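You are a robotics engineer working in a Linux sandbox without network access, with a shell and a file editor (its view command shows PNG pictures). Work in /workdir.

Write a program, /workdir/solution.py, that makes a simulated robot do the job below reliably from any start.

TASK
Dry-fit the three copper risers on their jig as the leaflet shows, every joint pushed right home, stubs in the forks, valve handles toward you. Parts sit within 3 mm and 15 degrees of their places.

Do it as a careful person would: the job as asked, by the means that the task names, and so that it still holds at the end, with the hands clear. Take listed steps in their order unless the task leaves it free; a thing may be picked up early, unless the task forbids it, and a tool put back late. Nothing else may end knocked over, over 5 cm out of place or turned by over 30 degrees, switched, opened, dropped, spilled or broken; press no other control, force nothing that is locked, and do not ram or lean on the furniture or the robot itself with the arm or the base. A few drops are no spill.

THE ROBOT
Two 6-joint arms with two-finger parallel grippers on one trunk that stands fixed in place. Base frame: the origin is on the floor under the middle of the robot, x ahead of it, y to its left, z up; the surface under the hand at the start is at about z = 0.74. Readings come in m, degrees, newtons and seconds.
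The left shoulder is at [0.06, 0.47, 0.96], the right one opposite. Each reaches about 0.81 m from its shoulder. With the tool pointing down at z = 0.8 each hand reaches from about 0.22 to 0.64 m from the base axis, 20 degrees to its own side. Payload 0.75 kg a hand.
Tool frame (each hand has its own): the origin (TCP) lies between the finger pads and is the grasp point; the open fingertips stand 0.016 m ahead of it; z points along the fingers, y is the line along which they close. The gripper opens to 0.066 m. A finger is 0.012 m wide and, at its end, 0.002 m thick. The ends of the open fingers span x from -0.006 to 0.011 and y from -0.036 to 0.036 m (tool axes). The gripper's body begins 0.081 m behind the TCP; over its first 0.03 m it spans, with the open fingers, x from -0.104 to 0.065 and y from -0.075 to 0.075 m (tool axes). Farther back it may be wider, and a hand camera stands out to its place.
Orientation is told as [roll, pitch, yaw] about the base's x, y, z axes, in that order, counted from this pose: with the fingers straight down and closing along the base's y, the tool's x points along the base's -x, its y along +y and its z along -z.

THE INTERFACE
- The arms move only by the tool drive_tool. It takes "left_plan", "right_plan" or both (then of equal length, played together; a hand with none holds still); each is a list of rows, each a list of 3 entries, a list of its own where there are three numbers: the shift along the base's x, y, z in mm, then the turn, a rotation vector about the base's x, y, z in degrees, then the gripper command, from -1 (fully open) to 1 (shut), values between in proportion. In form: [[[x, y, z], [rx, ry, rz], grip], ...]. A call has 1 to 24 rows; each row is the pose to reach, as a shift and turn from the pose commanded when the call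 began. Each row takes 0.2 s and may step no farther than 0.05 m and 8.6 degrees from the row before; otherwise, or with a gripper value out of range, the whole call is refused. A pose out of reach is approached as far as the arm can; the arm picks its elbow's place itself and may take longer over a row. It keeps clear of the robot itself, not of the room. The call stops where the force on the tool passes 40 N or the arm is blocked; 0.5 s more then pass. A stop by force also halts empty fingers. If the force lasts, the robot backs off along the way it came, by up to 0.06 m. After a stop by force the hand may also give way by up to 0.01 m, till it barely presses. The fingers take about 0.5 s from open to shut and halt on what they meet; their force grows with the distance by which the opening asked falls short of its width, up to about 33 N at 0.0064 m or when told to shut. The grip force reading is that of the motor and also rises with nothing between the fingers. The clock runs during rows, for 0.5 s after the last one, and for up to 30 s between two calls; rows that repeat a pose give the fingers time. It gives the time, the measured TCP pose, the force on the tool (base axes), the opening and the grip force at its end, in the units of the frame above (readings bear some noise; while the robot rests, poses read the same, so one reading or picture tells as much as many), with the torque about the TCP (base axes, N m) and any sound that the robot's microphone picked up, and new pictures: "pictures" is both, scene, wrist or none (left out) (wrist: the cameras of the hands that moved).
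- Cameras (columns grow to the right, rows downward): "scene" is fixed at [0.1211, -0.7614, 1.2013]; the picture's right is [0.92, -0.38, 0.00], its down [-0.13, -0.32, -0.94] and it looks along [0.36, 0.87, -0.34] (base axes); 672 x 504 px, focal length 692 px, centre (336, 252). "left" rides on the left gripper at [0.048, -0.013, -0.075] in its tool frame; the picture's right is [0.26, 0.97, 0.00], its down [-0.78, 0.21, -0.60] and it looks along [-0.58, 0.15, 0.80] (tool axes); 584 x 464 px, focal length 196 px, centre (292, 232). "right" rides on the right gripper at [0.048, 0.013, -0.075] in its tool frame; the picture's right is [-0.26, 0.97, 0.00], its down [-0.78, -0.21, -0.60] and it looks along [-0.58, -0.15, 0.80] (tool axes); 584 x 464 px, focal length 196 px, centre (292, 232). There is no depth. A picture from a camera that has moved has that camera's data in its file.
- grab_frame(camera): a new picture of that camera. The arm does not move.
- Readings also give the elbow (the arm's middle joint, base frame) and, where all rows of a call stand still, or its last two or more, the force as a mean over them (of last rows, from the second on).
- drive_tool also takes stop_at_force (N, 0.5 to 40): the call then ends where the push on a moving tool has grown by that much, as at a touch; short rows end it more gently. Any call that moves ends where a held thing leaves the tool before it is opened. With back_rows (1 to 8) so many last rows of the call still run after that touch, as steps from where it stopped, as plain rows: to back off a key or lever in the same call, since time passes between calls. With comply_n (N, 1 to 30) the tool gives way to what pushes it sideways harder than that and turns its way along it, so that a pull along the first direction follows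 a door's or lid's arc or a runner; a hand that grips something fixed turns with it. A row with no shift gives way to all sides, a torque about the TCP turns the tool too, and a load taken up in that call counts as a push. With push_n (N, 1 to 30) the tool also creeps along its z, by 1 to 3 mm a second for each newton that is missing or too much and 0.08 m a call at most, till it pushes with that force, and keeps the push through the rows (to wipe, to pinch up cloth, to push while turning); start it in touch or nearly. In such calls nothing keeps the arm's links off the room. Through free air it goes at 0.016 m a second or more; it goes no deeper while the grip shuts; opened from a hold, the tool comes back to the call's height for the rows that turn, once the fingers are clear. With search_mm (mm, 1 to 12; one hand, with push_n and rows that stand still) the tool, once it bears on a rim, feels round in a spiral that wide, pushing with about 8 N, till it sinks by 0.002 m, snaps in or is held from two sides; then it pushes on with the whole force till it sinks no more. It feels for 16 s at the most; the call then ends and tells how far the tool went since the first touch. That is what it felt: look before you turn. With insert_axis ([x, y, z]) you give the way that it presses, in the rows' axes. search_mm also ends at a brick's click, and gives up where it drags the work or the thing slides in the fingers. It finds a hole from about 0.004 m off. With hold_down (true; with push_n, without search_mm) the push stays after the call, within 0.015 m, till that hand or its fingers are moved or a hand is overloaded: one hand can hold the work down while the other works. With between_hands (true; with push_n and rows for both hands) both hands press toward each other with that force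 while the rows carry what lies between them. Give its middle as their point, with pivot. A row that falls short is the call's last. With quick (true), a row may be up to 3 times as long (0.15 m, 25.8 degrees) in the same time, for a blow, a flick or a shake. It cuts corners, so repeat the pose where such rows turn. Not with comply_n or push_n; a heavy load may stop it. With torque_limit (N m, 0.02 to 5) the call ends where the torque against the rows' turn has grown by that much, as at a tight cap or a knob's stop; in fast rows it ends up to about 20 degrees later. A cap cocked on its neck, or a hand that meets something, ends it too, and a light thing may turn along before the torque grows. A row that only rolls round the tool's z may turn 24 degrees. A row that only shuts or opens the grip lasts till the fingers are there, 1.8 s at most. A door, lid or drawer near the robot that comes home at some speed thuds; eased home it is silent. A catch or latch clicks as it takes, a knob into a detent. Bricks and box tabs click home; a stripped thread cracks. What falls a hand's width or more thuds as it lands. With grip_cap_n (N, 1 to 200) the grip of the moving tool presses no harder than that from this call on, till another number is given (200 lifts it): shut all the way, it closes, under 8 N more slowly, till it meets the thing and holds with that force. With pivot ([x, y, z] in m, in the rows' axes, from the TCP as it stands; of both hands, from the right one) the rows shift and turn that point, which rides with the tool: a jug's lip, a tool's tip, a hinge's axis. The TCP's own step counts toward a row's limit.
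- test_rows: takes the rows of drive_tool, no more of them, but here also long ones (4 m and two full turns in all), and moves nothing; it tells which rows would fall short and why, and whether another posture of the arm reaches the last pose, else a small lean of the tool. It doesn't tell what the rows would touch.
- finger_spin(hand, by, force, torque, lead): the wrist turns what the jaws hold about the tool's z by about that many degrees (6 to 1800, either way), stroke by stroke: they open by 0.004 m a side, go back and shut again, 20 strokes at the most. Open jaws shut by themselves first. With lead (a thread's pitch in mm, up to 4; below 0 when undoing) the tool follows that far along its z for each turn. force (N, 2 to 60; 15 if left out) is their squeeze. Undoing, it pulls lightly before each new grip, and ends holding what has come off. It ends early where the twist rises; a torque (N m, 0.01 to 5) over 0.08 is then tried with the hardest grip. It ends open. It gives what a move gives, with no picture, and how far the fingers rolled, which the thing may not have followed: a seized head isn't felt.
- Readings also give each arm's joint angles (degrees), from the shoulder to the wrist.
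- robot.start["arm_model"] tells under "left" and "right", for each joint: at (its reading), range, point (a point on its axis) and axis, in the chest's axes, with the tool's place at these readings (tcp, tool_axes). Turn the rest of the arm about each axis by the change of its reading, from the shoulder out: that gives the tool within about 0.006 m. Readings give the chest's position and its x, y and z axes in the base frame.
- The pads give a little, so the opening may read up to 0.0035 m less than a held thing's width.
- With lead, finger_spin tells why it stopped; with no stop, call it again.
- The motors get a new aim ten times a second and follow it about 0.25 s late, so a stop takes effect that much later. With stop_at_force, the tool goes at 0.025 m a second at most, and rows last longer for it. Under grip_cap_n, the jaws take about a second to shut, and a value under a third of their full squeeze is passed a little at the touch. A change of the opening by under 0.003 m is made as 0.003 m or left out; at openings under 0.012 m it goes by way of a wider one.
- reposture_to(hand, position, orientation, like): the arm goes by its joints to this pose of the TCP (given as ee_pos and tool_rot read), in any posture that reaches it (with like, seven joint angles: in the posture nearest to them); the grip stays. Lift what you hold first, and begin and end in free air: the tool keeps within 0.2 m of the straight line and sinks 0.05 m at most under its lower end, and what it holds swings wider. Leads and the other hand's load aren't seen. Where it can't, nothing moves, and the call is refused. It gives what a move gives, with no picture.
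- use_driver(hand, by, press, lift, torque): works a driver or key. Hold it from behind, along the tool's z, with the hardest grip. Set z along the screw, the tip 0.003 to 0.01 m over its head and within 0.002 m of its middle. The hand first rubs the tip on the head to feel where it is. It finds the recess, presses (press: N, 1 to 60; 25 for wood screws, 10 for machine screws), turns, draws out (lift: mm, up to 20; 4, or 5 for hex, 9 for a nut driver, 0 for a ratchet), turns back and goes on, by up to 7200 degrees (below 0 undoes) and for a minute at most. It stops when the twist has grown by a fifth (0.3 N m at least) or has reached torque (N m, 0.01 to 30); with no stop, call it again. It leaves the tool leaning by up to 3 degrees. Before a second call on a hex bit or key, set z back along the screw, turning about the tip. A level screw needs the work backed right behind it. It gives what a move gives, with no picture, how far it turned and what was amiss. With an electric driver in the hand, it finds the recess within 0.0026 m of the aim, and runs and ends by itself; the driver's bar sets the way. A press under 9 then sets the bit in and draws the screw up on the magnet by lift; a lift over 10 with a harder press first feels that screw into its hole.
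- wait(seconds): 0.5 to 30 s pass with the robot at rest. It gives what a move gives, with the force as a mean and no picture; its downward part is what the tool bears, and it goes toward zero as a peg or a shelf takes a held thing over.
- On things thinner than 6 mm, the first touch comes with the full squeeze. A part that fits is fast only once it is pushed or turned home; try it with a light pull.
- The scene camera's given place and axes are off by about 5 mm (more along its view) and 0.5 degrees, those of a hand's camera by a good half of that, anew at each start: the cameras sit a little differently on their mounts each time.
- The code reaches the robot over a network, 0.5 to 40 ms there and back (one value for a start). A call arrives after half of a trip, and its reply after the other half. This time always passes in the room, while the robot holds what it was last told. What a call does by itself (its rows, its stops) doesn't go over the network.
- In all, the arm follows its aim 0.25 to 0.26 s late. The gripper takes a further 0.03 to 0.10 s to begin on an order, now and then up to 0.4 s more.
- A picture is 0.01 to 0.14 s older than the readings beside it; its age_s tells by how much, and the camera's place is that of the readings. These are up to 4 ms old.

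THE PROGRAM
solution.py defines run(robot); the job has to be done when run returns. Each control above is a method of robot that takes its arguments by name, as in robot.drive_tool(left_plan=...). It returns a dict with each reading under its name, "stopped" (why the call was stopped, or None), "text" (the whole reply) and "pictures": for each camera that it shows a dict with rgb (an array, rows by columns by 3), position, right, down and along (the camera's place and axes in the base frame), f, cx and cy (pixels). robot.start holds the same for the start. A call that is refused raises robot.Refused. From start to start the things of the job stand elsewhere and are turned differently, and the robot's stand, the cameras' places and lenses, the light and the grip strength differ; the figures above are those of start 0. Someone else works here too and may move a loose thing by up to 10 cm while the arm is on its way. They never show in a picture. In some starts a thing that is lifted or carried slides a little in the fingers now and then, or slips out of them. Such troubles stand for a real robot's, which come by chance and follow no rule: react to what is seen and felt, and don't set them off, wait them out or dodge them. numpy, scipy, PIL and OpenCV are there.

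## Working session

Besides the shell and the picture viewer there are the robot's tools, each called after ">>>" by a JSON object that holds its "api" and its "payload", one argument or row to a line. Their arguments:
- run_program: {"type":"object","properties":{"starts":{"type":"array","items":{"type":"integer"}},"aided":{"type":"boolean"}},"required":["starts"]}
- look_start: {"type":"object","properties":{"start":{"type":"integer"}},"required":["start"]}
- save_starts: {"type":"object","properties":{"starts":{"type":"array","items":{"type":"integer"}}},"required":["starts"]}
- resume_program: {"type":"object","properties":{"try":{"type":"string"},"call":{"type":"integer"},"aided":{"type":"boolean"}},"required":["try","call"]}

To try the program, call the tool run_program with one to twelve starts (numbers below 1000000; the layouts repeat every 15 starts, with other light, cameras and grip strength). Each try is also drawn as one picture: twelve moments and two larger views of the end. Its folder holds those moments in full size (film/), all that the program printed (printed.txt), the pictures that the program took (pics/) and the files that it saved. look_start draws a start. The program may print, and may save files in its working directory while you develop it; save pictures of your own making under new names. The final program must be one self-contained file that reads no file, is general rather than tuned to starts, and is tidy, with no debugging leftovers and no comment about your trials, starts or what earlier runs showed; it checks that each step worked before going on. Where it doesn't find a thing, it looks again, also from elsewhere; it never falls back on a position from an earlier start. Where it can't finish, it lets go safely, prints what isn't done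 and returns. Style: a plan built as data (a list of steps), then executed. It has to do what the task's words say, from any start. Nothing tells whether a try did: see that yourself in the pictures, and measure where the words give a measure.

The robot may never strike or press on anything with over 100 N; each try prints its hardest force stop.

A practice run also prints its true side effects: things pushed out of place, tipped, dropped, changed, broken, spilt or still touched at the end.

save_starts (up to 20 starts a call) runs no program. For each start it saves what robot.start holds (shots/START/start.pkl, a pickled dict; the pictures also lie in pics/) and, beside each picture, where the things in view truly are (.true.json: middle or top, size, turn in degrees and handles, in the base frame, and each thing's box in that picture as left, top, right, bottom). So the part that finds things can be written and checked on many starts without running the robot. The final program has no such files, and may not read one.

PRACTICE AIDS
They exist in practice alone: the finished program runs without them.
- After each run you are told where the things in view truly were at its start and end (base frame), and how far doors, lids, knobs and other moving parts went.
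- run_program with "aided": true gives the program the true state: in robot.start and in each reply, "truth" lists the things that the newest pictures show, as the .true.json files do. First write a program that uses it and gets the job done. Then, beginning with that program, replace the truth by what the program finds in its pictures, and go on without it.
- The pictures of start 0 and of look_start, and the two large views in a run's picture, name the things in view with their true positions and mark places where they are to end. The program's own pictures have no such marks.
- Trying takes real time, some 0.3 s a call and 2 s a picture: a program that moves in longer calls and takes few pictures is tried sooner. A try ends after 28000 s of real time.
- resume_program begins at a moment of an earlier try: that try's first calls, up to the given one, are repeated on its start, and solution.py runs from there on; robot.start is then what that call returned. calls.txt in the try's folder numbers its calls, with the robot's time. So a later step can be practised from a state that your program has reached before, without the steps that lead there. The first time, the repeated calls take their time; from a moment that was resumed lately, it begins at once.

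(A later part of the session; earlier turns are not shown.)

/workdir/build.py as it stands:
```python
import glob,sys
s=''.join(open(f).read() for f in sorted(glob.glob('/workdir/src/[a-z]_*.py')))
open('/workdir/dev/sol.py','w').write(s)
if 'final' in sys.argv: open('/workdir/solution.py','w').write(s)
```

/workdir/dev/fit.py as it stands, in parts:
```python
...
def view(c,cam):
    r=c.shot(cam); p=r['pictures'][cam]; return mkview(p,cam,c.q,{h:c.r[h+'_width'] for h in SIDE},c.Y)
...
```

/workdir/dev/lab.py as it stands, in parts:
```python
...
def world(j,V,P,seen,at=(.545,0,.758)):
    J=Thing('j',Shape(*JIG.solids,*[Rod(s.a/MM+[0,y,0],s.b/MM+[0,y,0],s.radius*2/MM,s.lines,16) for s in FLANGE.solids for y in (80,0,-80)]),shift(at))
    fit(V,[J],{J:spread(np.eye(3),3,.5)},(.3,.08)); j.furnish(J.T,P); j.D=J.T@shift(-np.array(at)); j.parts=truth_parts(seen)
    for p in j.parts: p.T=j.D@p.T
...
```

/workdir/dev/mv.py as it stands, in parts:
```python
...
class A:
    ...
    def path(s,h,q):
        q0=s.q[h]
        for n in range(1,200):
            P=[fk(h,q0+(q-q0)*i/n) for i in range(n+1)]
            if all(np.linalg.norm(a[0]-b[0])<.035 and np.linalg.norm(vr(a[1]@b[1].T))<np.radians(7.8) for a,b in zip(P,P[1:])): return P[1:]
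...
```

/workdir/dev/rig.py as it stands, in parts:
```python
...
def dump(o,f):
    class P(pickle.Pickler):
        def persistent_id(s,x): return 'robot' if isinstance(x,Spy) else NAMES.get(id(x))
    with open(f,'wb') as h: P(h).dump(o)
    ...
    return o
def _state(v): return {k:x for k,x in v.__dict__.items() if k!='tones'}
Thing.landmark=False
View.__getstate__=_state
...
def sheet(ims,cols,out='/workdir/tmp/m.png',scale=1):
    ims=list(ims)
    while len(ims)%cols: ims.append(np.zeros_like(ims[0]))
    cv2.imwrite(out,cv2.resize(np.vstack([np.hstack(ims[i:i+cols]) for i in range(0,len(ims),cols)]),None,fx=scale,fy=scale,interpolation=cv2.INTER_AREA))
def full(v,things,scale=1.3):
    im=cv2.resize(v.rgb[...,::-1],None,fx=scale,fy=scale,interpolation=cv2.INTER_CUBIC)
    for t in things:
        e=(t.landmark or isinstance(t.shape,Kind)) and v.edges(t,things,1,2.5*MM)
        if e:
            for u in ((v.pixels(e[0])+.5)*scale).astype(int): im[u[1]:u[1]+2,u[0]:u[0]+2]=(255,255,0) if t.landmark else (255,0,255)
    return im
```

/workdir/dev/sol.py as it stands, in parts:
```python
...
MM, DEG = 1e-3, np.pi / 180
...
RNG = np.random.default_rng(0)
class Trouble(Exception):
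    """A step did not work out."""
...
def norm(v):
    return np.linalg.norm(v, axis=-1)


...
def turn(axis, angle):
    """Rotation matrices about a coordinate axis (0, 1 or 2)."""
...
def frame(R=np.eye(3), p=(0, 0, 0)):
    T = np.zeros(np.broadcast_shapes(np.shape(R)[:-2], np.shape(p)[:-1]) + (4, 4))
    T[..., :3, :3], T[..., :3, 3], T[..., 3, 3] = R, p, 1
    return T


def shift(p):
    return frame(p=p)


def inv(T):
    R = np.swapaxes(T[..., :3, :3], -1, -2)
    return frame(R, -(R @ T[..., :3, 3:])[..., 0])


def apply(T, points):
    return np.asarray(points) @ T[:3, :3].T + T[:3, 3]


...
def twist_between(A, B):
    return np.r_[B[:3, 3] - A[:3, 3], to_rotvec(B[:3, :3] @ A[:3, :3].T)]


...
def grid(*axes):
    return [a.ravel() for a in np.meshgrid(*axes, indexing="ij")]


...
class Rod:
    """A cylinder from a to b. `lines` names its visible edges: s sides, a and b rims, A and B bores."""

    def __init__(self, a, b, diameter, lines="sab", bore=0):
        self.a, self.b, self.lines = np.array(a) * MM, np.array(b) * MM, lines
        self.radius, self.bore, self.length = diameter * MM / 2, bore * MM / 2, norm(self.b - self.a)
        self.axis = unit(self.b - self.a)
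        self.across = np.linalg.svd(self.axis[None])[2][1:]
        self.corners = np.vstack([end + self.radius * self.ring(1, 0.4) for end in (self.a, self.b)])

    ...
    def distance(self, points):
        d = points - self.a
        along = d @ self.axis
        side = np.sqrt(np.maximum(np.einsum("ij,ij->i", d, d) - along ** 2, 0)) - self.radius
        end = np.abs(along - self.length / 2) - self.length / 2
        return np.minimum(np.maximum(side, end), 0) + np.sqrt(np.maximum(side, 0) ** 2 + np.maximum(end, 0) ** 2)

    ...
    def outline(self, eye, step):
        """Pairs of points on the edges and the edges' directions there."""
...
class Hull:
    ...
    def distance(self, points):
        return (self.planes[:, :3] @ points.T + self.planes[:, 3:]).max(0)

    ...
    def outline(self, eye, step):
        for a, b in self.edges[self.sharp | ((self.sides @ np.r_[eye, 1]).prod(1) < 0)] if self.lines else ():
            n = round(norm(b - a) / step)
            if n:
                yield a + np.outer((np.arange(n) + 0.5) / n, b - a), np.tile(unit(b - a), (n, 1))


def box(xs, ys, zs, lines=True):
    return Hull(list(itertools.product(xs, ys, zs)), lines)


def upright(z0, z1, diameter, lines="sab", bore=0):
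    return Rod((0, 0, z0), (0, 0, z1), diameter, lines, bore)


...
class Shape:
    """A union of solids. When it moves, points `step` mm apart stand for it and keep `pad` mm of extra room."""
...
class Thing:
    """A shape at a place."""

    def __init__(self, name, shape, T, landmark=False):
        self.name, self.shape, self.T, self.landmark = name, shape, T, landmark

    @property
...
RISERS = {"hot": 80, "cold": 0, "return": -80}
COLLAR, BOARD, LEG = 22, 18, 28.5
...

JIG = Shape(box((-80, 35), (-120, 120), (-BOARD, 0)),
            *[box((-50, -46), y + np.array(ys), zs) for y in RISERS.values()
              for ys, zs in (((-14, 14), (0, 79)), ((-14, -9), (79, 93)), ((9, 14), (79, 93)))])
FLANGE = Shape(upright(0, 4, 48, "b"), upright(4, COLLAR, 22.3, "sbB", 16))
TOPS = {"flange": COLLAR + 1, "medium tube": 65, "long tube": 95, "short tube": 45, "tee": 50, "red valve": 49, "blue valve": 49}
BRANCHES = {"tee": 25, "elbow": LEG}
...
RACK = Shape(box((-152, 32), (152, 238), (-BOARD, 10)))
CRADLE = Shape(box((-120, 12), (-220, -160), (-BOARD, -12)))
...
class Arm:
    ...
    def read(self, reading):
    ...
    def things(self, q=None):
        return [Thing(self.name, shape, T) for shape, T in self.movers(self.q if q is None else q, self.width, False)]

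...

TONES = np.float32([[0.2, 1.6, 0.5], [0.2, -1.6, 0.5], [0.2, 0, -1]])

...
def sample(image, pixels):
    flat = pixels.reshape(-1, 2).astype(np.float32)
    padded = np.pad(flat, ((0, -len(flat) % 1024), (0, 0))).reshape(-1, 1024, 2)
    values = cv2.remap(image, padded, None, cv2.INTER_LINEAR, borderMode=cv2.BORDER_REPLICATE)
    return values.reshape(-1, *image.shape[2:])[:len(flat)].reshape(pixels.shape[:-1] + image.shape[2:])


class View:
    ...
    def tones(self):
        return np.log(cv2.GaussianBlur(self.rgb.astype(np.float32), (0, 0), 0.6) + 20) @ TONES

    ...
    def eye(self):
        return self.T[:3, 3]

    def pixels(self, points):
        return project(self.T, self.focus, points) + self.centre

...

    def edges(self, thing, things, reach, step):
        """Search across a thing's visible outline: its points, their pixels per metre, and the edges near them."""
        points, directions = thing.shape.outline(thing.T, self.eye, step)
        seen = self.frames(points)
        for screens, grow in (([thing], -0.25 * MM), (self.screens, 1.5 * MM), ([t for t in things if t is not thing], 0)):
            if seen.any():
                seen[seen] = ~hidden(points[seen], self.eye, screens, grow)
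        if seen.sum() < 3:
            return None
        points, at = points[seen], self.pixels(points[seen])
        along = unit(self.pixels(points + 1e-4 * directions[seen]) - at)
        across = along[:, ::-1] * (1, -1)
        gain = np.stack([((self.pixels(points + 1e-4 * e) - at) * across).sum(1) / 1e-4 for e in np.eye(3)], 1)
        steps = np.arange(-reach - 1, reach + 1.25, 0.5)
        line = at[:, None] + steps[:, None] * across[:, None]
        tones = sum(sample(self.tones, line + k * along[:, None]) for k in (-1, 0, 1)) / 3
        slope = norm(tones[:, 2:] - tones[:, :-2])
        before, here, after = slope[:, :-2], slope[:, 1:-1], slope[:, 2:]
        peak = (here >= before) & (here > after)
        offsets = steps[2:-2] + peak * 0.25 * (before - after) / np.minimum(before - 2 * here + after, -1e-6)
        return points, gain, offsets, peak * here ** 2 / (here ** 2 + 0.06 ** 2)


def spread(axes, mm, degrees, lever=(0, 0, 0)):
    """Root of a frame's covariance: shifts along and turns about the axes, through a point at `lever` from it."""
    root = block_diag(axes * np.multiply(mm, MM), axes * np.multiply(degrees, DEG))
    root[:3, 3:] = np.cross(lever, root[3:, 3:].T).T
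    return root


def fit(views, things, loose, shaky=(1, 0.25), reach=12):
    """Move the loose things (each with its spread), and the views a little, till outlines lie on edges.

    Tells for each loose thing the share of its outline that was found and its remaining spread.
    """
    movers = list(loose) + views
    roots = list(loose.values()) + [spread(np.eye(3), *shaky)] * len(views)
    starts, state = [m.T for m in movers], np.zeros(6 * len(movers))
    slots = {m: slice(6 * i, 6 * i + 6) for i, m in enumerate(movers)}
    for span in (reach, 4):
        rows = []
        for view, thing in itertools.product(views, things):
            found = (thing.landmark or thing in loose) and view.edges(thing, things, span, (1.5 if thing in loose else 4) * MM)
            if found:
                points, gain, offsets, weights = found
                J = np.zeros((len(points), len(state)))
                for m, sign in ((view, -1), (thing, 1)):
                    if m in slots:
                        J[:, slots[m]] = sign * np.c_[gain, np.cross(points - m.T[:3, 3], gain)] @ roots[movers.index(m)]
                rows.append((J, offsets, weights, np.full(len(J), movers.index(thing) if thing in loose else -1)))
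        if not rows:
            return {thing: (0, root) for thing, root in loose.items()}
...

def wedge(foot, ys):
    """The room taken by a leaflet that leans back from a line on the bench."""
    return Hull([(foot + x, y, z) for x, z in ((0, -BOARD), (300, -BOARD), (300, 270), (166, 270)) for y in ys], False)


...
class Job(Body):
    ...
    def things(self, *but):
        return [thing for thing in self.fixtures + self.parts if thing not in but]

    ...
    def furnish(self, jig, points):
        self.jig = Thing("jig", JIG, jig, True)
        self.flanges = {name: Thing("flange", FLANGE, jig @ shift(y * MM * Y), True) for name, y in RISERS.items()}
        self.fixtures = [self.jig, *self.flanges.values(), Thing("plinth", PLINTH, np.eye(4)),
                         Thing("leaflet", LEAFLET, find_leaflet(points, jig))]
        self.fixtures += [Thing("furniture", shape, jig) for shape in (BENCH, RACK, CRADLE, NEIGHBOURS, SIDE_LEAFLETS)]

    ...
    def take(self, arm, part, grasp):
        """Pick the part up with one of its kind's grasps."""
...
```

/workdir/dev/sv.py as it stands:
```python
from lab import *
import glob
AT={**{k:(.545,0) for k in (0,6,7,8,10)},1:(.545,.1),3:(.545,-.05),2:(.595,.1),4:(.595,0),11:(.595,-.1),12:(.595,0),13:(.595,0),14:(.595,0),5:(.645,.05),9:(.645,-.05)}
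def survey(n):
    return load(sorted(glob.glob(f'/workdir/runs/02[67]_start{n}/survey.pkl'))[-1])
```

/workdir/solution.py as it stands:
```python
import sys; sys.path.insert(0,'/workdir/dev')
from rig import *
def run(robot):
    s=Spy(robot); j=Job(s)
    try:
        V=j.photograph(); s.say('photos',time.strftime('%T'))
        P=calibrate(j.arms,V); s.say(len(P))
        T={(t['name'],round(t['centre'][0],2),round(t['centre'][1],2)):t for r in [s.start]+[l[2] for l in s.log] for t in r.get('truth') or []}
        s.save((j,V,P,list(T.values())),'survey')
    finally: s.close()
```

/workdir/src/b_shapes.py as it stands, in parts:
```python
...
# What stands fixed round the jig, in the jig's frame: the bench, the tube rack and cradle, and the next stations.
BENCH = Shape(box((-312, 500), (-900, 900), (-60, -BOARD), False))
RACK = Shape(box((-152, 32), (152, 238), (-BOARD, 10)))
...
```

View /workdir/tmp/m.png

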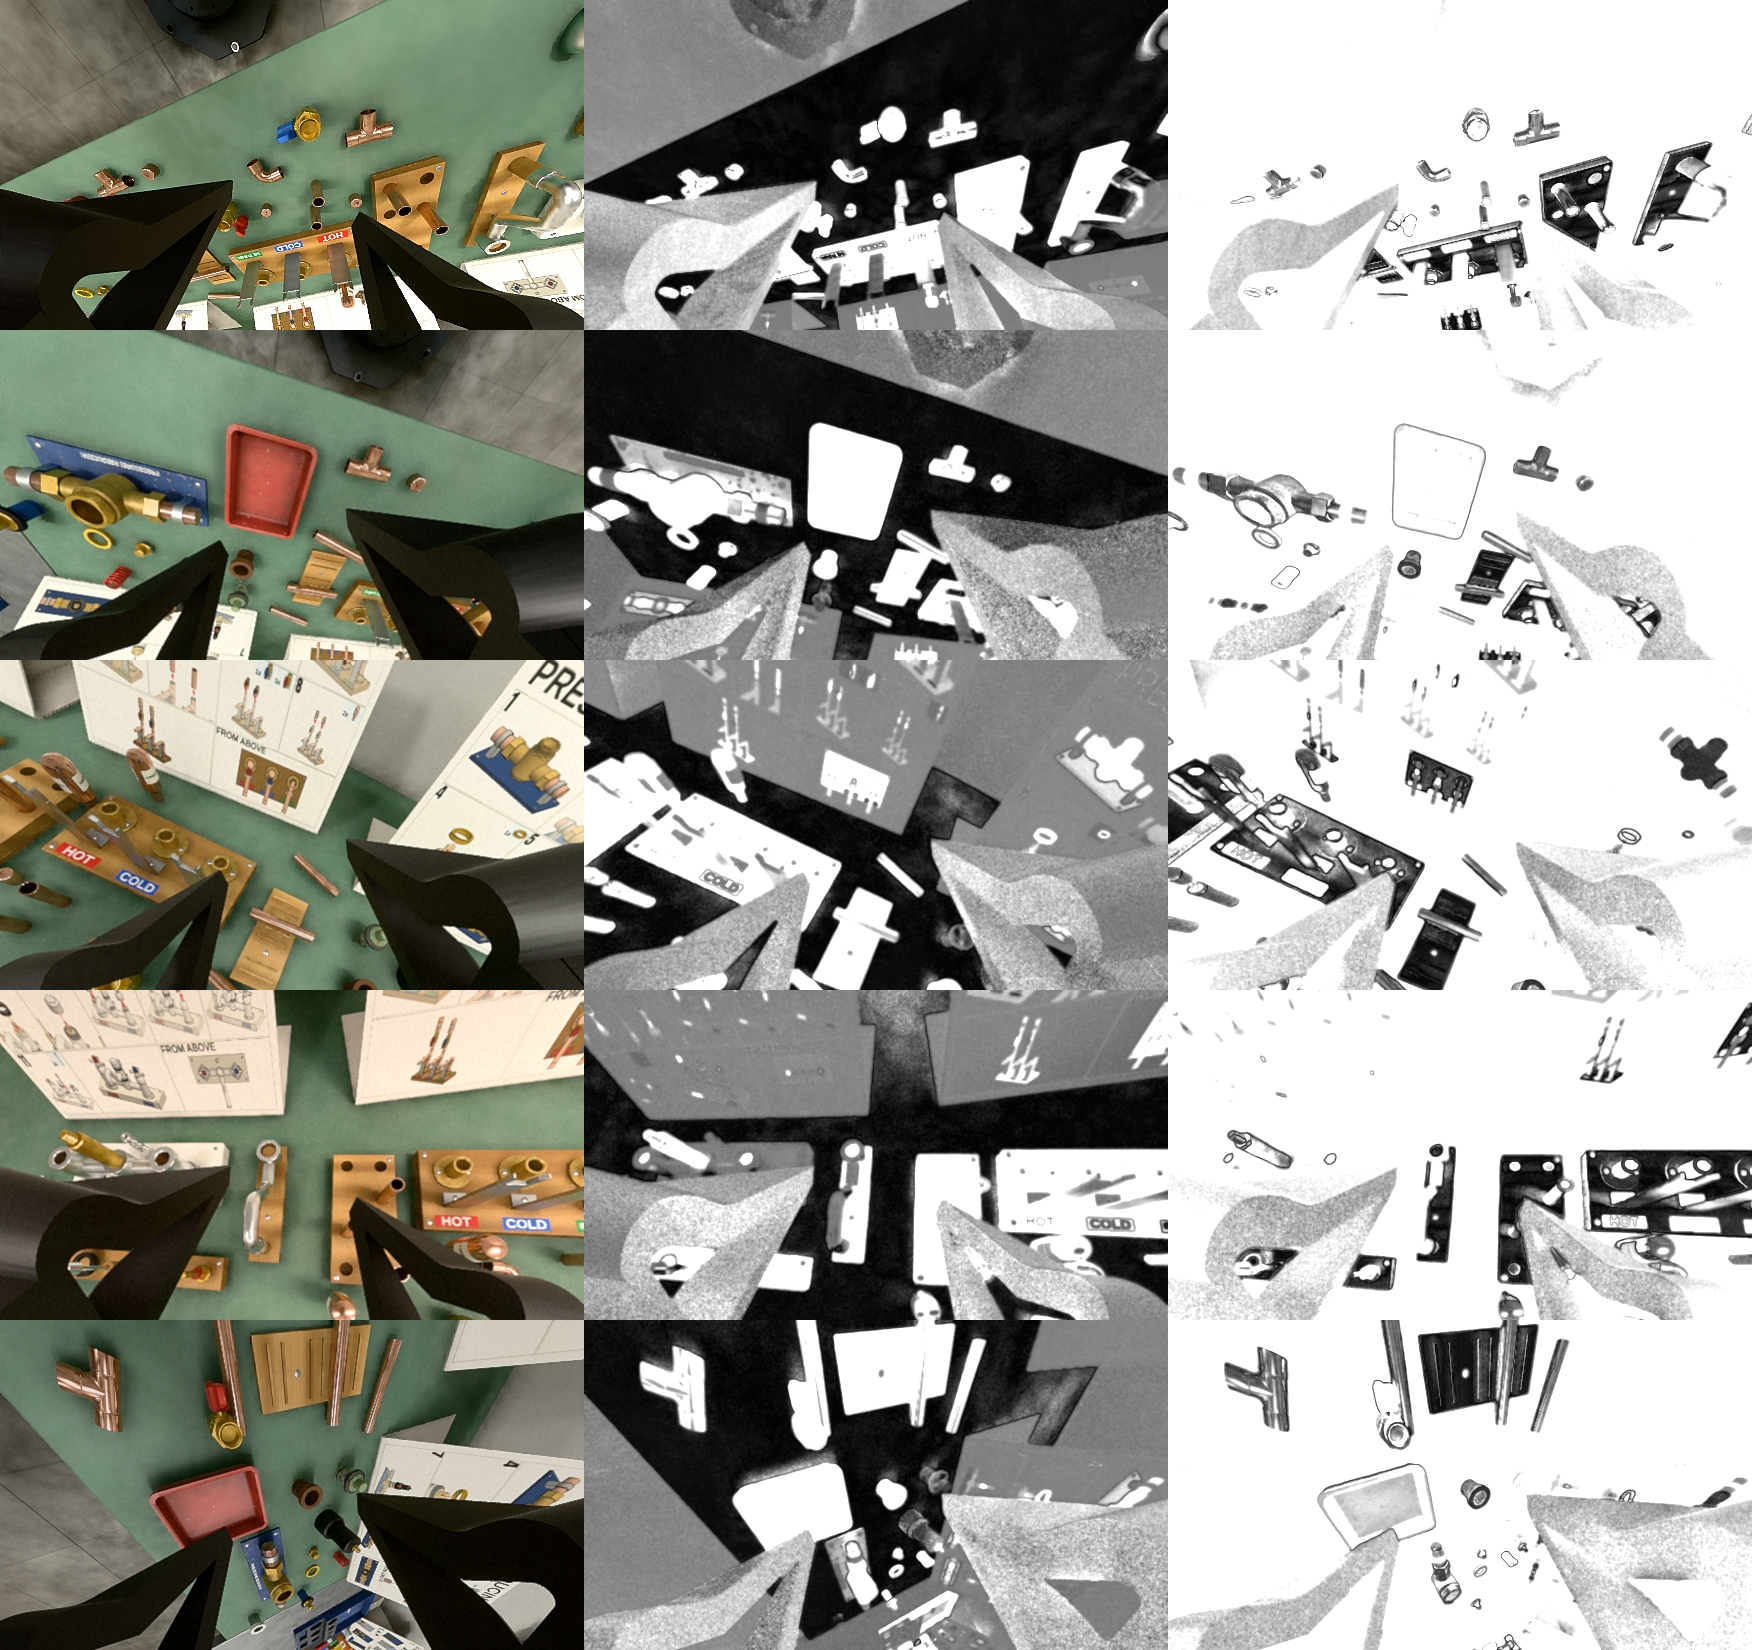

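```bash
cd /workdir && cat > tmp/t3.py <<'E'
import sys; sys.path.insert(0,'/workdir/dev')
from sv import *
def plan_view(view,image,T,shape,cell):
    K=np.array([[view.focus,0,view.centre[0]],[0,view.focus,view.centre[1]],[0,0,1]])
    M=(inv(view.T)@T)[:3]; H=K@np.c_[M[:,1]*cell,M[:,0]*cell,M[:,3]]
    out=cv2.warpPerspective(image,H,shape[::-1],flags=cv2.INTER_LINEAR|cv2.WARP_INVERSE_MAP)
    ahead=H[2,0]*np.arange(shape[1])+H[2,1]*np.arange(shape[0])[:,None]+H[2,2]>0.02
    return (out.T*ahead.T).T
def cover(view,things,grow=0):
    mask=np.zeros(view.rgb.shape[:2],np.uint8)
    for t in things:
        for s in t.shape.solids:
            p=apply(t.T,s.corners)
            if (apply(inv(view.T),p)[:,2]>0.005).all():
                cv2.fillConvexPoly(mask,cv2.convexHull(view.pixels(p).clip(-3e4,3e4).astype(np.int32)),1)
    return cv2.dilate(mask,np.ones((2*grow+1,)*2))
def carve(j,V):
    cell=2.5*MM; shape=(208,248); hs=np.array([4,9,14,20,27,34,41,50,60,68,75,86])*MM; O=j.jig.T@shift((-.32,-.30,-.018))
    woods=[Thing('',Shape(s),j.jig.T) for s in (CRADLE.solids[0],JIG.solids[0],RACK.solids[0])]
    vol=np.zeros((len(hs),)+shape,np.float32); seen=vol.copy()
    for v in V:
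        t=v.tones; open_=1-cover(v,v.screens[:2],3)
        masks=[cover(v,[w])*open_ for w in woods]
        g=(t[...,1]<-.15)&(open_>0)&(t[...,2]>-.1); m=np.median(t[g],0) if g.sum()>200 else np.array([2.9,-.3,.1])
        bg=np.clip((.3-norm((t-m)*(.15,1,1)))/.15,0,1)*open_
        wm=np.any(masks,0)&(t[...,1]>.15)
        w=np.clip((.17-norm((t-np.median(t[wm],0))*(.25,1,1)))/.1,0,1) if wm.sum()>200 else 0*bg
        for i,h in enumerate(hs):
            b=bg
            for mk,top in zip(masks,(6,18,28)):
                if h>top*MM: b=np.maximum(b,w*mk)
            vol[i]+=plan_view(v,b.astype(np.float32),O@shift(h*Z),shape,cell)
            seen[i]+=plan_view(v,open_.astype(np.float32),O@shift(h*Z),shape,cell)
    return vol,seen
ims=[]
for n in (2,9,14,11):
    j,V,P,T=survey(n); world(j,V,P,T,(*AT[n],.758)); t=time.time()
    vol,seen=carve(j,V); print(time.time()-t)
    occ=np.exp(-vol/1.2)
    for i in (1,4,7): ims.append(np.dstack([occ[i]*255]*3)[::-1,::-1].astype(np.uint8))
    ims.append(np.dstack([seen[1]*20]*3).clip(0,255)[::-1,::-1].astype(np.uint8))
sheet(ims,4,scale=1.7)
E
python3 tmp/t3.py 2>&1 | grep -v -i warn
```

```text
0.7723116874694824
0.7754833698272705
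0.7196815013885498
0.728022575378418
```

View /workdir/tmp/m.png

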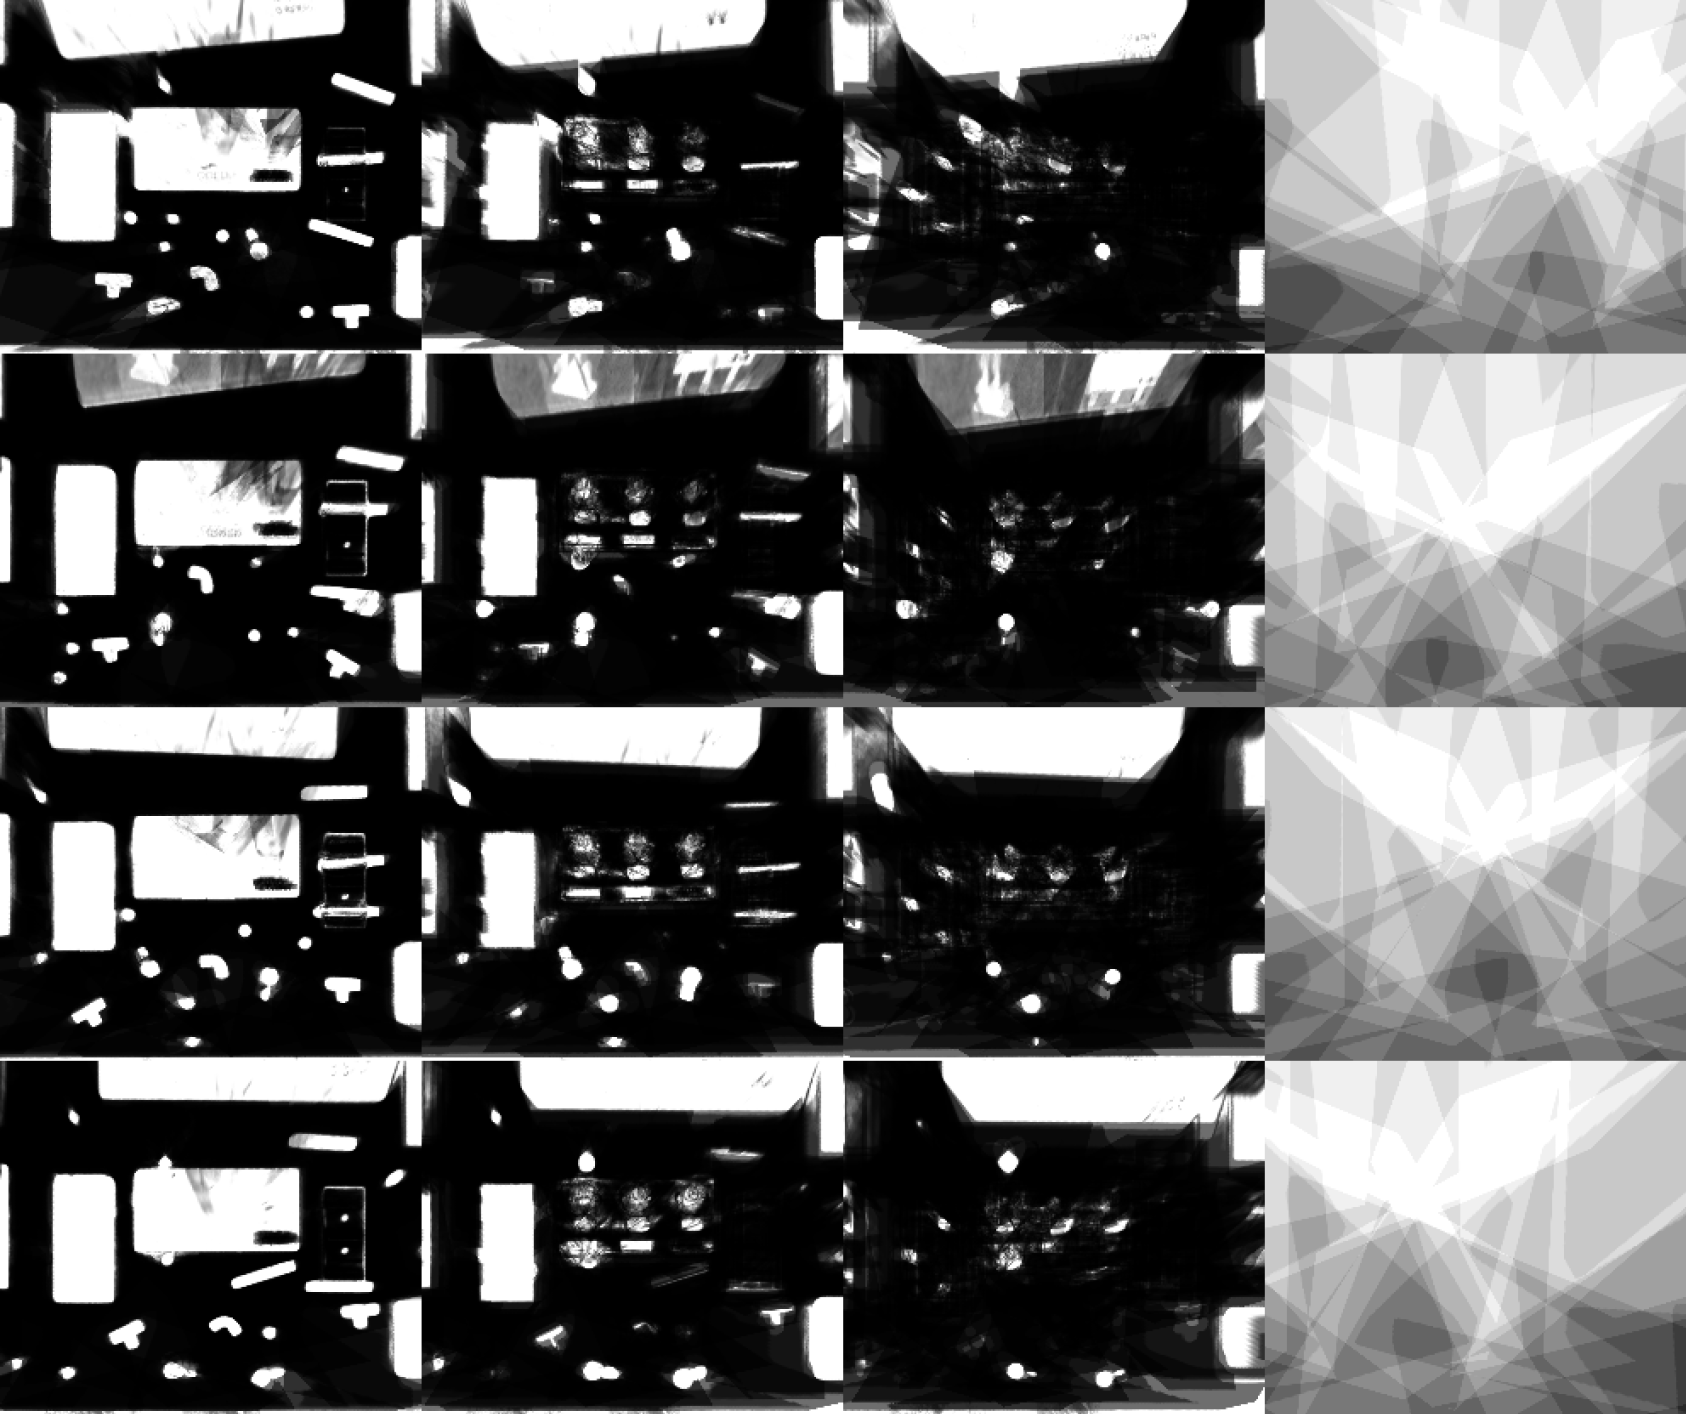

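```bash
cd /workdir && python3 - <<'E'
import re
s=open('src/d_vision.py').read()
s=s.replace('''    def edges(self, thing, things, reach, step):''','''    def covered(self, things):
        """The pixels that show these things."""
        mask = np.zeros(self.rgb.shape[:2], np.uint8)
        for thing in things:
            for solid in thing.shape.solids:
                corners = apply(thing.T, solid.corners)
                if (apply(inv(self.T), corners)[:, 2] > 5 * MM).all():
                    cv2.fillConvexPoly(mask, cv2.convexHull(self.pixels(corners).clip(-3e4, 3e4).astype(np.int32)), 1)
        return mask

    @cached_property
    def unscreened(self):
        return 1 - cv2.dilate(self.covered(self.screens), np.ones((7, 7)))

    def like_most(self, mask, near, far):
        """How much each pixel is like the usual colour within a mask."""
        if mask.sum() < 200:
            return np.zeros(mask.shape, np.float32)
        apart = norm((self.tones - np.median(self.tones[mask][::7], axis=0)) * np.float32([0.2, 1, 1]))
        return np.clip((far - apart) / (far - near), 0, 1) * self.unscreened

    def from_above(self, image, T, size):
        """An image of this view, thrown on a chart of `size` cells in the xy plane of T."""
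        K = np.array([[self.focus, 0, self.centre[0]], [0, self.focus, self.centre[1]], [0, 0, 1]])
        H = K @ (inv(self.T) @ T)[:3, [1, 0, 3]] * (CELL, CELL, 1)
        ahead = H[2, 0] * np.arange(size[1]) + H[2, 1] * np.arange(size[0])[:, None] + H[2, 2] > 0.02
        return ahead * cv2.warpPerspective(np.float32(image), H, size[::-1], flags=cv2.INTER_LINEAR | cv2.WARP_INVERSE_MAP)

    def edges(self, thing, things, reach, step):''')
s=s.replace('''TONES = np''','''CELL = 2.5 * MM
TONES = np''')
s=s.replace('''def fit(views, things, loose, shaky=(1, 0.25), reach=12):
    """Move the loose things (each with its spread), and the views a little, till outlines lie on edges.
''','''def fit(views, things, loose, landmarks=(), shaky=(1, 0.25), reach=12):
    """Move the loose things (each with its spread), and the views a little, till outlines lie on edges.
''')
s=s.replace('''        for view, thing in itertools.product(views, things):
            found = (thing.landmark or thing in loose) and view.edges(thing, things, span, (1.5 if thing in loose else 4) * MM)
''','''        for view, thing in itertools.product(views, [*loose, *landmarks]):
            found = view.edges(thing, things, span, (1.5 if thing in loose else 4) * MM)
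''')
open('src/d_vision.py','w').write(s)
s=open('src/b_shapes.py').read()
s=s.replace('''    def __init__(self, name, shape, T, landmark=False):
        self.name, self.shape, self.T, self.landmark = name, shape, T, landmark
''','''    def __init__(self, name, shape, T):
        self.name, self.shape, self.T = name, shape, T
''')
s=s.replace('''    def __init__(self, a, b, diameter, lines="sab", bore=0):''','''    def __init__(self, a, b, diameter, lines="sab", bore=0):''')
s=s.replace('''JIG = Shape(box((-80, 35), (-120, 120), (-BOARD, 0)),
            *[box((-50, -46), y + np.array(ys), zs) for y in RISERS.values()
              for ys, zs in (((-14, 14), (0, 79)), ((-14, -9), (79, 93)), ((9, 14), (79, 93)))])
FLANGE = Shape(upright(0, 4, 48, "b"), upright(4, COLLAR, 22.3, "sbB", 16))
''','''def flange(y=0):
    return Rod((0, y, 0), (0, y, 4), 48, "b"), Rod((0, y, 4), (0, y, COLLAR), 22.3, "sbB", 16)


JIG = Shape(box((-80, 35), (-120, 120), (-BOARD, 0)),
            *[box((-50, -46), y + np.array(ys), zs) for y in RISERS.values()
              for ys, zs in (((-14, 14), (0, 79)), ((-14, -9), (79, 93)), ((9, 14), (79, 93)))])
FLANGE = Shape(*flange())
''')
open('src/b_shapes.py','w').write(s)
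s=open('src/e_survey.py').read()
s=s.replace('''def wedge(foot''','''def find_jig(views, points):
    """The jig's frame: first by its red, blue and green labels, then by its outline."""
    heights = points[(np.abs(points - (0.5, 0, 0.74)) < (0.25, 0.4, 0.03)).all(1), 2]
    bench = heights[np.argmax([(np.abs(heights - z) < 2 * MM).sum() for z in heights[:2000]])]
    chart, size = shift((0.3, -0.4, bench + BOARD * MM)), (200, 320)
    x, y, yaw = grid(np.arange(size[0]), np.arange(size[1]), np.arange(-20, 21, 4) * DEG)
    seen, score = sum(view.from_above(view.unscreened, chart, size) for view in views), 1
    for riser, tone, sign, least in (("hot", 1, 1, 0.8), ("cold", 2, -1, 0.25), ("return", 1, -1, 0.5)):
        share = sum(view.from_above((sign * view.tones[..., tone] > least) * view.unscreened, chart, size) for view in views)
        share = cv2.blur(share / (seen + 2), (19, 5)) - cv2.blur(share / (seen + 2), (31, 17))
        label = np.c_[y, x] + (turn(2, yaw) @ (-68, RISERS[riser], 0))[:, 1::-1] * MM / CELL
        score = score * sample(share, label).clip(0)
    best = score.argmax()
    whole = Shape(*JIG.solids, *[solid for y in RISERS.values() for solid in flange(y)])
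    jig = Thing("jig", whole, chart @ frame(turn(2, yaw[best]), (x[best] * CELL, y[best] * CELL, 0)))
    for doubt in (4, 2):
        share = fit(views, [jig], {jig: spread(np.eye(3), doubt, doubt / 8 * np.array([1, 1, 3]))}, shaky=(0.3, 0.08))[jig][0]
    if share < 0.4:
        raise Trouble("the jig is not to be seen")
    return jig.T


def wedge(foot''')
s+='''

# ---------------------------------------------------------------- finding the parts

SIZE, LAYER, LAYERS = (224, 264), 6 * MM, 17


class Chart:
    """How solid the space over the bench is: what shows as mat or wood from most sides is empty."""

    def __init__(self, views, jig, known):
        self.views, self.T = views, jig @ shift(np.array([-340, -320, -BOARD]) * MM)
        woods = [Thing("", Shape(shape.solids[0]), jig) for shape in (CRADLE, JIG, RACK)]
        tops = [wood.shape.solids[0].corners[:, 2].max() + BOARD * MM for wood in woods]
        empty, seen = np.zeros((2, LAYERS, *SIZE), np.float32)
        for view in views:
            masks, redness = [view.covered([wood]) for wood in woods], view.tones[..., 1] * view.unscreened
            behind, wood = view.like_most(redness < -0.15, 0.12, 0.27), view.like_most((redness > 0.15) & np.any(masks, 0), 0.06, 0.15)
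            backs = list(itertools.accumulate([behind] + [wood * mask for mask in masks], np.maximum))
            for k, z in enumerate((np.arange(LAYERS) + 0.6) * LAYER):
                empty[k] += view.from_above(backs[np.searchsorted(tops, z)], self.T @ shift(z * Z), SIZE)
                seen[k] += view.from_above(view.unscreened, self.T @ shift(z * Z), SIZE)
        self.solid = (np.exp(-5 * empty / (seen + 1)) - 0.4) * (seen > 1.5)
        k, x, y = np.indices(self.solid.shape).reshape(3, -1)
        points = apply(self.T, np.c_[x * CELL, y * CELL, (k + 0.6) * LAYER])
        taken = np.zeros(self.solid.shape, bool)
        for thing in known:
            local = apply(inv(thing.T), points)
            near = np.nonzero((np.abs(local - thing.shape.middle) < thing.shape.half + 3 * MM).all(1))[0]
            taken.flat[near] |= thing.shape.distance(local[near]) < 1.5 * MM
        self.solid[taken] = 0
        floor = taken.argmin(0)
        spots = (np.take_along_axis(self.solid, np.minimum(floor + 1, LAYERS - 1)[None], 0)[0] > 0) & (floor <= 5)
        spots[:20], spots[-20:], spots[:, :20], spots[:, -20:] = False, False, False, False
        self.spots = np.c_[floor[spots], np.argwhere(spots)]
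        self.solid = np.pad(self.solid, ((0, LAYERS), (0, 0), (0, 0)))

    def match(self, kind, rest):
        """How well a resting part stands out at each spot, and its best pose there."""
        cells = np.stack(grid(np.arange(15), np.arange(-24, 25), np.arange(-24, 25)), 1)
        points = (cells[:, [1, 2, 0]] + 0.6 * Z) * (CELL, CELL, LAYER)
        depth = kind.distance(apply(inv(rest), points))
        anchor = shift(-points[(depth < 0) & (cells[:, 0] == 1)].mean(0) * (1, 1, 0))
        inside, shell = (apply(anchor, RNG.permutation(points[mask])[:150]) for mask in (depth < -MM, np.abs(depth - 5 * MM) < 2 * MM))
        weights = np.float32(np.r_[np.full(len(inside), 1 / len(inside)), np.full(len(shell), -1 / len(shell))])
        yaws = frame(turn(2, np.arange(0, 1 if kind.round and abs(rest[2, 2]) > 0.9 else 360, 8) * DEG))
        strides, scores = np.array([SIZE[0] * SIZE[1], SIZE[1], 1]), []
        for yaw in yaws:
            steps = np.rint(apply(yaw, np.vstack([inside, shell])) / (CELL, CELL, LAYER) - 0.6 * Z).astype(int)[:, [2, 0, 1]]
            scores.append(self.solid.take((self.spots @ strides)[:, None] + steps @ strides) @ weights)
        places = self.T @ shift(self.spots[:, [1, 2, 0]] * (CELL, CELL, LAYER))
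        return np.max(scores, 0), places @ yaws[np.argmax(scores, 0)] @ anchor @ rest
'''
open('src/e_survey.py','w').write(s)
s=open('src/g_job.py').read()
s=s.replace('Thing("jig", JIG, jig, True)','Thing("jig", JIG, jig)').replace('shift(y * MM * Y), True)','shift(y * MM * Y))')
open('src/g_job.py','w').write(s)
s=open('dev/rig.py').read()
s=s.replace("Thing.landmark=False","Thing.landmark=property(lambda t:t.name in('jig','flange'),lambda t,v:None)").replace("if k!='tones'","if k not in('tones','unscreened')")
open('dev/rig.py','w').write(s)
s=open('dev/lab.py').read()
s=s.replace("{J:spread(np.eye(3),3,.5)},(.3,.08))","{J:spread(np.eye(3),3,.5)},(),(.3,.08))")
open('dev/lab.py','w').write(s)
E
python3 build.py
cat > tmp/t4.py <<'E'
import sys; sys.path.insert(0,'/workdir/dev')
from sv import *
import sol
f0=sol.fit
def f(*a,**k):
    r=f0(*a,**k); print('   ',[round(x[0],2) for x in r.values()],end=''); return r
sol.fit=f
for n in range(15):
    j,V,P,T=survey(n); t=time.time(); J=find_jig(V,P)
    print(n,twist_between(shift((*AT[n],.758)),J)/[MM,MM,MM,DEG,DEG,DEG],round(time.time()-t,1))
    j.furnish(J,P); j.D=J@shift(-np.array((*AT[n],.758))); dump((j,V,P,T),f'/workdir/tmp/sv{n}.pkl')
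E
python3 tmp/t4.py 2>&1 | grep -v -i warn
```

```text
    [np.float64(0.18)]    [np.float64(0.21)]Traceback (most recent call last):
  File "/workdir/tmp/t4.py", line 9, in <module>
    j,V,P,T=survey(n); t=time.time(); J=find_jig(V,P)
                                        ~~~~~~~~^^^^^
  File "/workdir/dev/sol.py", line 917, in find_jig
    raise Trouble("the jig is not to be seen")
sol.Trouble: the jig is not to be seen
```

```bash
cd /workdir && cat > tmp/t5.py <<'E'
import sys; sys.path.insert(0,'/workdir/dev')
from sv import *
import sol
j,views,points,T=survey(0)
heights = points[(np.abs(points - (0.5, 0, 0.74)) < (0.25, 0.4, 0.03)).all(1), 2]
print(np.histogram(heights,np.arange(.71,.771,.003))[0])
bench = heights[np.argmax([(np.abs(heights - z) < 2 * MM).sum() for z in heights[:2000]])]; print(bench)
chart, size = shift((0.3, -0.4, .74 + BOARD * MM)), (200, 320)
seen= sum(view.from_above(view.unscreened, chart, size) for view in views); ims=[]
for riser, tone, sign, least in (("hot", 1, 1, 0.8), ("cold", 2, -1, 0.25), ("return", 1, -1, 0.5)):
    share = sum(view.from_above((sign * view.tones[..., tone] > least) * view.unscreened, chart, size) for view in views)
    ims.append(np.dstack([share/(seen+2)*255]*3).astype(np.uint8)[::-1,::-1])
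sheet(ims,3,scale=1.5)
for n in range(15):
    j,views,points,T=survey(n)
    heights = points[(np.abs(points - (0.5, 0, 0.74)) < (0.25, 0.4, 0.03)).all(1), 2]
    print(n,np.histogram(heights,np.arange(.71,.771,.003))[0])
E
python3 tmp/t5.py 2>&1 | grep -v -i warn
```

```text
[  0   0   0   0   0   1   0   2   2   3   6  21  11   8  70 234  22  32  19  43]
0.7557948517817847
0 [  0   0   0   0   0   1   0   2   2   3   6  21  11   8  70 234  22  32  19  43]
1 [  0   1   0   0   0   0   0   1   0   0   1  12  17  11  24 120  51  28  15  10]
2 [  0   0   0   0   0   1   0   0   1   2   9  11   5   8  20 231  18   3   2   3]
3 [  0   0   0   0   0   1   0   3   1   7  13  14  12  23 151 302  58  33  12  76]
4 [  0   0   0   0   0   0   0   1   1   3   7  21  14  11  39 220  72  12  14  11]
5 [  0   0   0   0   0   0   0   0   0   0   2   7  21  16  24  65 336  18   4   8]
6 [  0   0   1   0   0   0   0   0   0   1   1   4   3  11  13   0 105  45   4   4]
7 [  0   0   0   0   1   0   1   2   4  10  13  15  31  57 192  67  54  44  66  45]
8 [  0   0   0   0   0   0   0   1   2   3   6  18   9  13  59 222  50  17  23  65]
9 [  0   0   0   1   0   0   0   0   2   2   2  12  15  14  13  10 183  33   2   5]
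10 [  0   0   0   0   1   0   1   2   2   7   4   9  10  10  30 209  45  11  27  23]
11 [  0   0   0   0   0   0   0   0   0   2   4   8  23  26  19  20 181  48   4   7]
12 [  0   0   0   0   1   0   0   2   1   5  14  13  12  23 193 146  22   9  15  29]
13 [  0   0   1   0   0   0   0   0   1   0   1   5  19  14  13  95 138  23  24  10]
14 [ 0  0  0  2  0  0  0  1  0  2  1 11  7 11  9 56 82 11  6  6]
```

View /workdir/tmp/m.png

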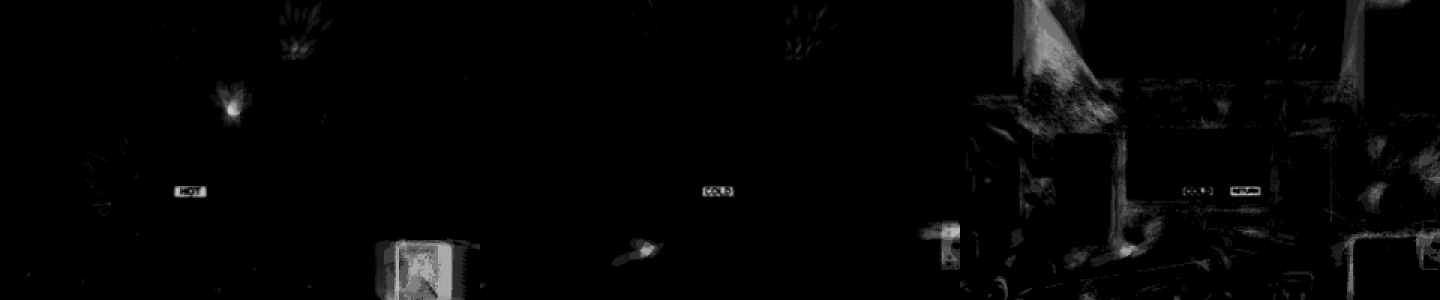

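```bash
cd /workdir && python3 - <<'E'
s=open('src/e_survey.py').read()
a=s.index('    heights = points[(np.abs'); b=s.index('    chart, size = shift((0.3')
s=s[:a]+s[b:]
s=s.replace('def find_jig(views, points):','def find_jig(views):').replace('bench + BOARD * MM))','BENCH_HEIGHT + BOARD * MM))')
open('src/e_survey.py','w').write(s)
s=open('src/b_shapes.py').read()
s=s.replace('BENCH = Shape','BENCH_HEIGHT = 0.74\nBENCH = Shape')
open('src/b_shapes.py','w').write(s)
E
python3 build.py; sed -i 's/find_jig(V,P)/find_jig(V)/' tmp/t4.py; python3 tmp/t4.py 2>&1 | grep -v -i warn
```

```text
    [np.float64(0.64)]    [np.float64(0.65)]0 [ 3.75  2.59 -2.56 -0.17  0.19  0.11] 7.1
    [np.float64(0.63)]    [np.float64(0.63)]1 [-2.59  3.64 -1.16 -0.12  0.18  0.48] 5.0
    [np.float64(0.57)]    [np.float64(0.62)]2 [ 4.01 -5.04 -2.37  0.24  0.05 -0.52] 5.8
    [np.float64(0.57)]    [np.float64(0.58)]3 [-0.16  4.14 -3.1   0.08  0.27  0.48] 5.1
    [np.float64(0.59)]    [np.float64(0.59)]4 [ 8.31  4.29 -1.88 -0.22  0.06  0.42] 6.8
    [np.float64(0.57)]    [np.float64(0.57)]5 [ 3.68  6.04  0.77 -0.01 -0.41  0.56] 5.4
    [np.float64(0.67)]    [np.float64(0.7)]6 [-1.14  2.5   1.73  0.09 -0.08  0.54] 4.1
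    [np.float64(0.5)]    [np.float64(0.56)]7 [ 2.44 -3.49 -4.41  0.21  0.63 -0.16] 5.1
    [np.float64(0.59)]    [np.float64(0.6)]8 [-2.93  1.74 -2.48  0.27  0.31  0.38] 4.5
    [np.float64(0.57)]    [np.float64(0.57)]9 [-0.89 -6.95  0.51 -0.13 -0.26 -0.56] 5.5
    [np.float64(0.61)]    [np.float64(0.62)]10 [-4.28  2.48 -1.28  0.02  0.15  0.29] 4.4
    [np.float64(0.57)]    [np.float64(0.57)]11 [ 0.83 -1.88  1.12 -0.12 -0.28 -0.36] 5.4
    [np.float64(0.47)]    [np.float64(0.55)]12 [ 1.47  8.   -4.12  0.    0.25  0.69] 5.7
    [np.float64(0.57)]    [np.float64(0.58)]13 [-0.98 -2.06 -1.16 -0.16  0.   -0.23] 5.3
    [np.float64(0.73)]    [np.float64(0.73)]14 [-2.97  4.24 -0.98 -0.03  0.16  0.47] 5.2
```

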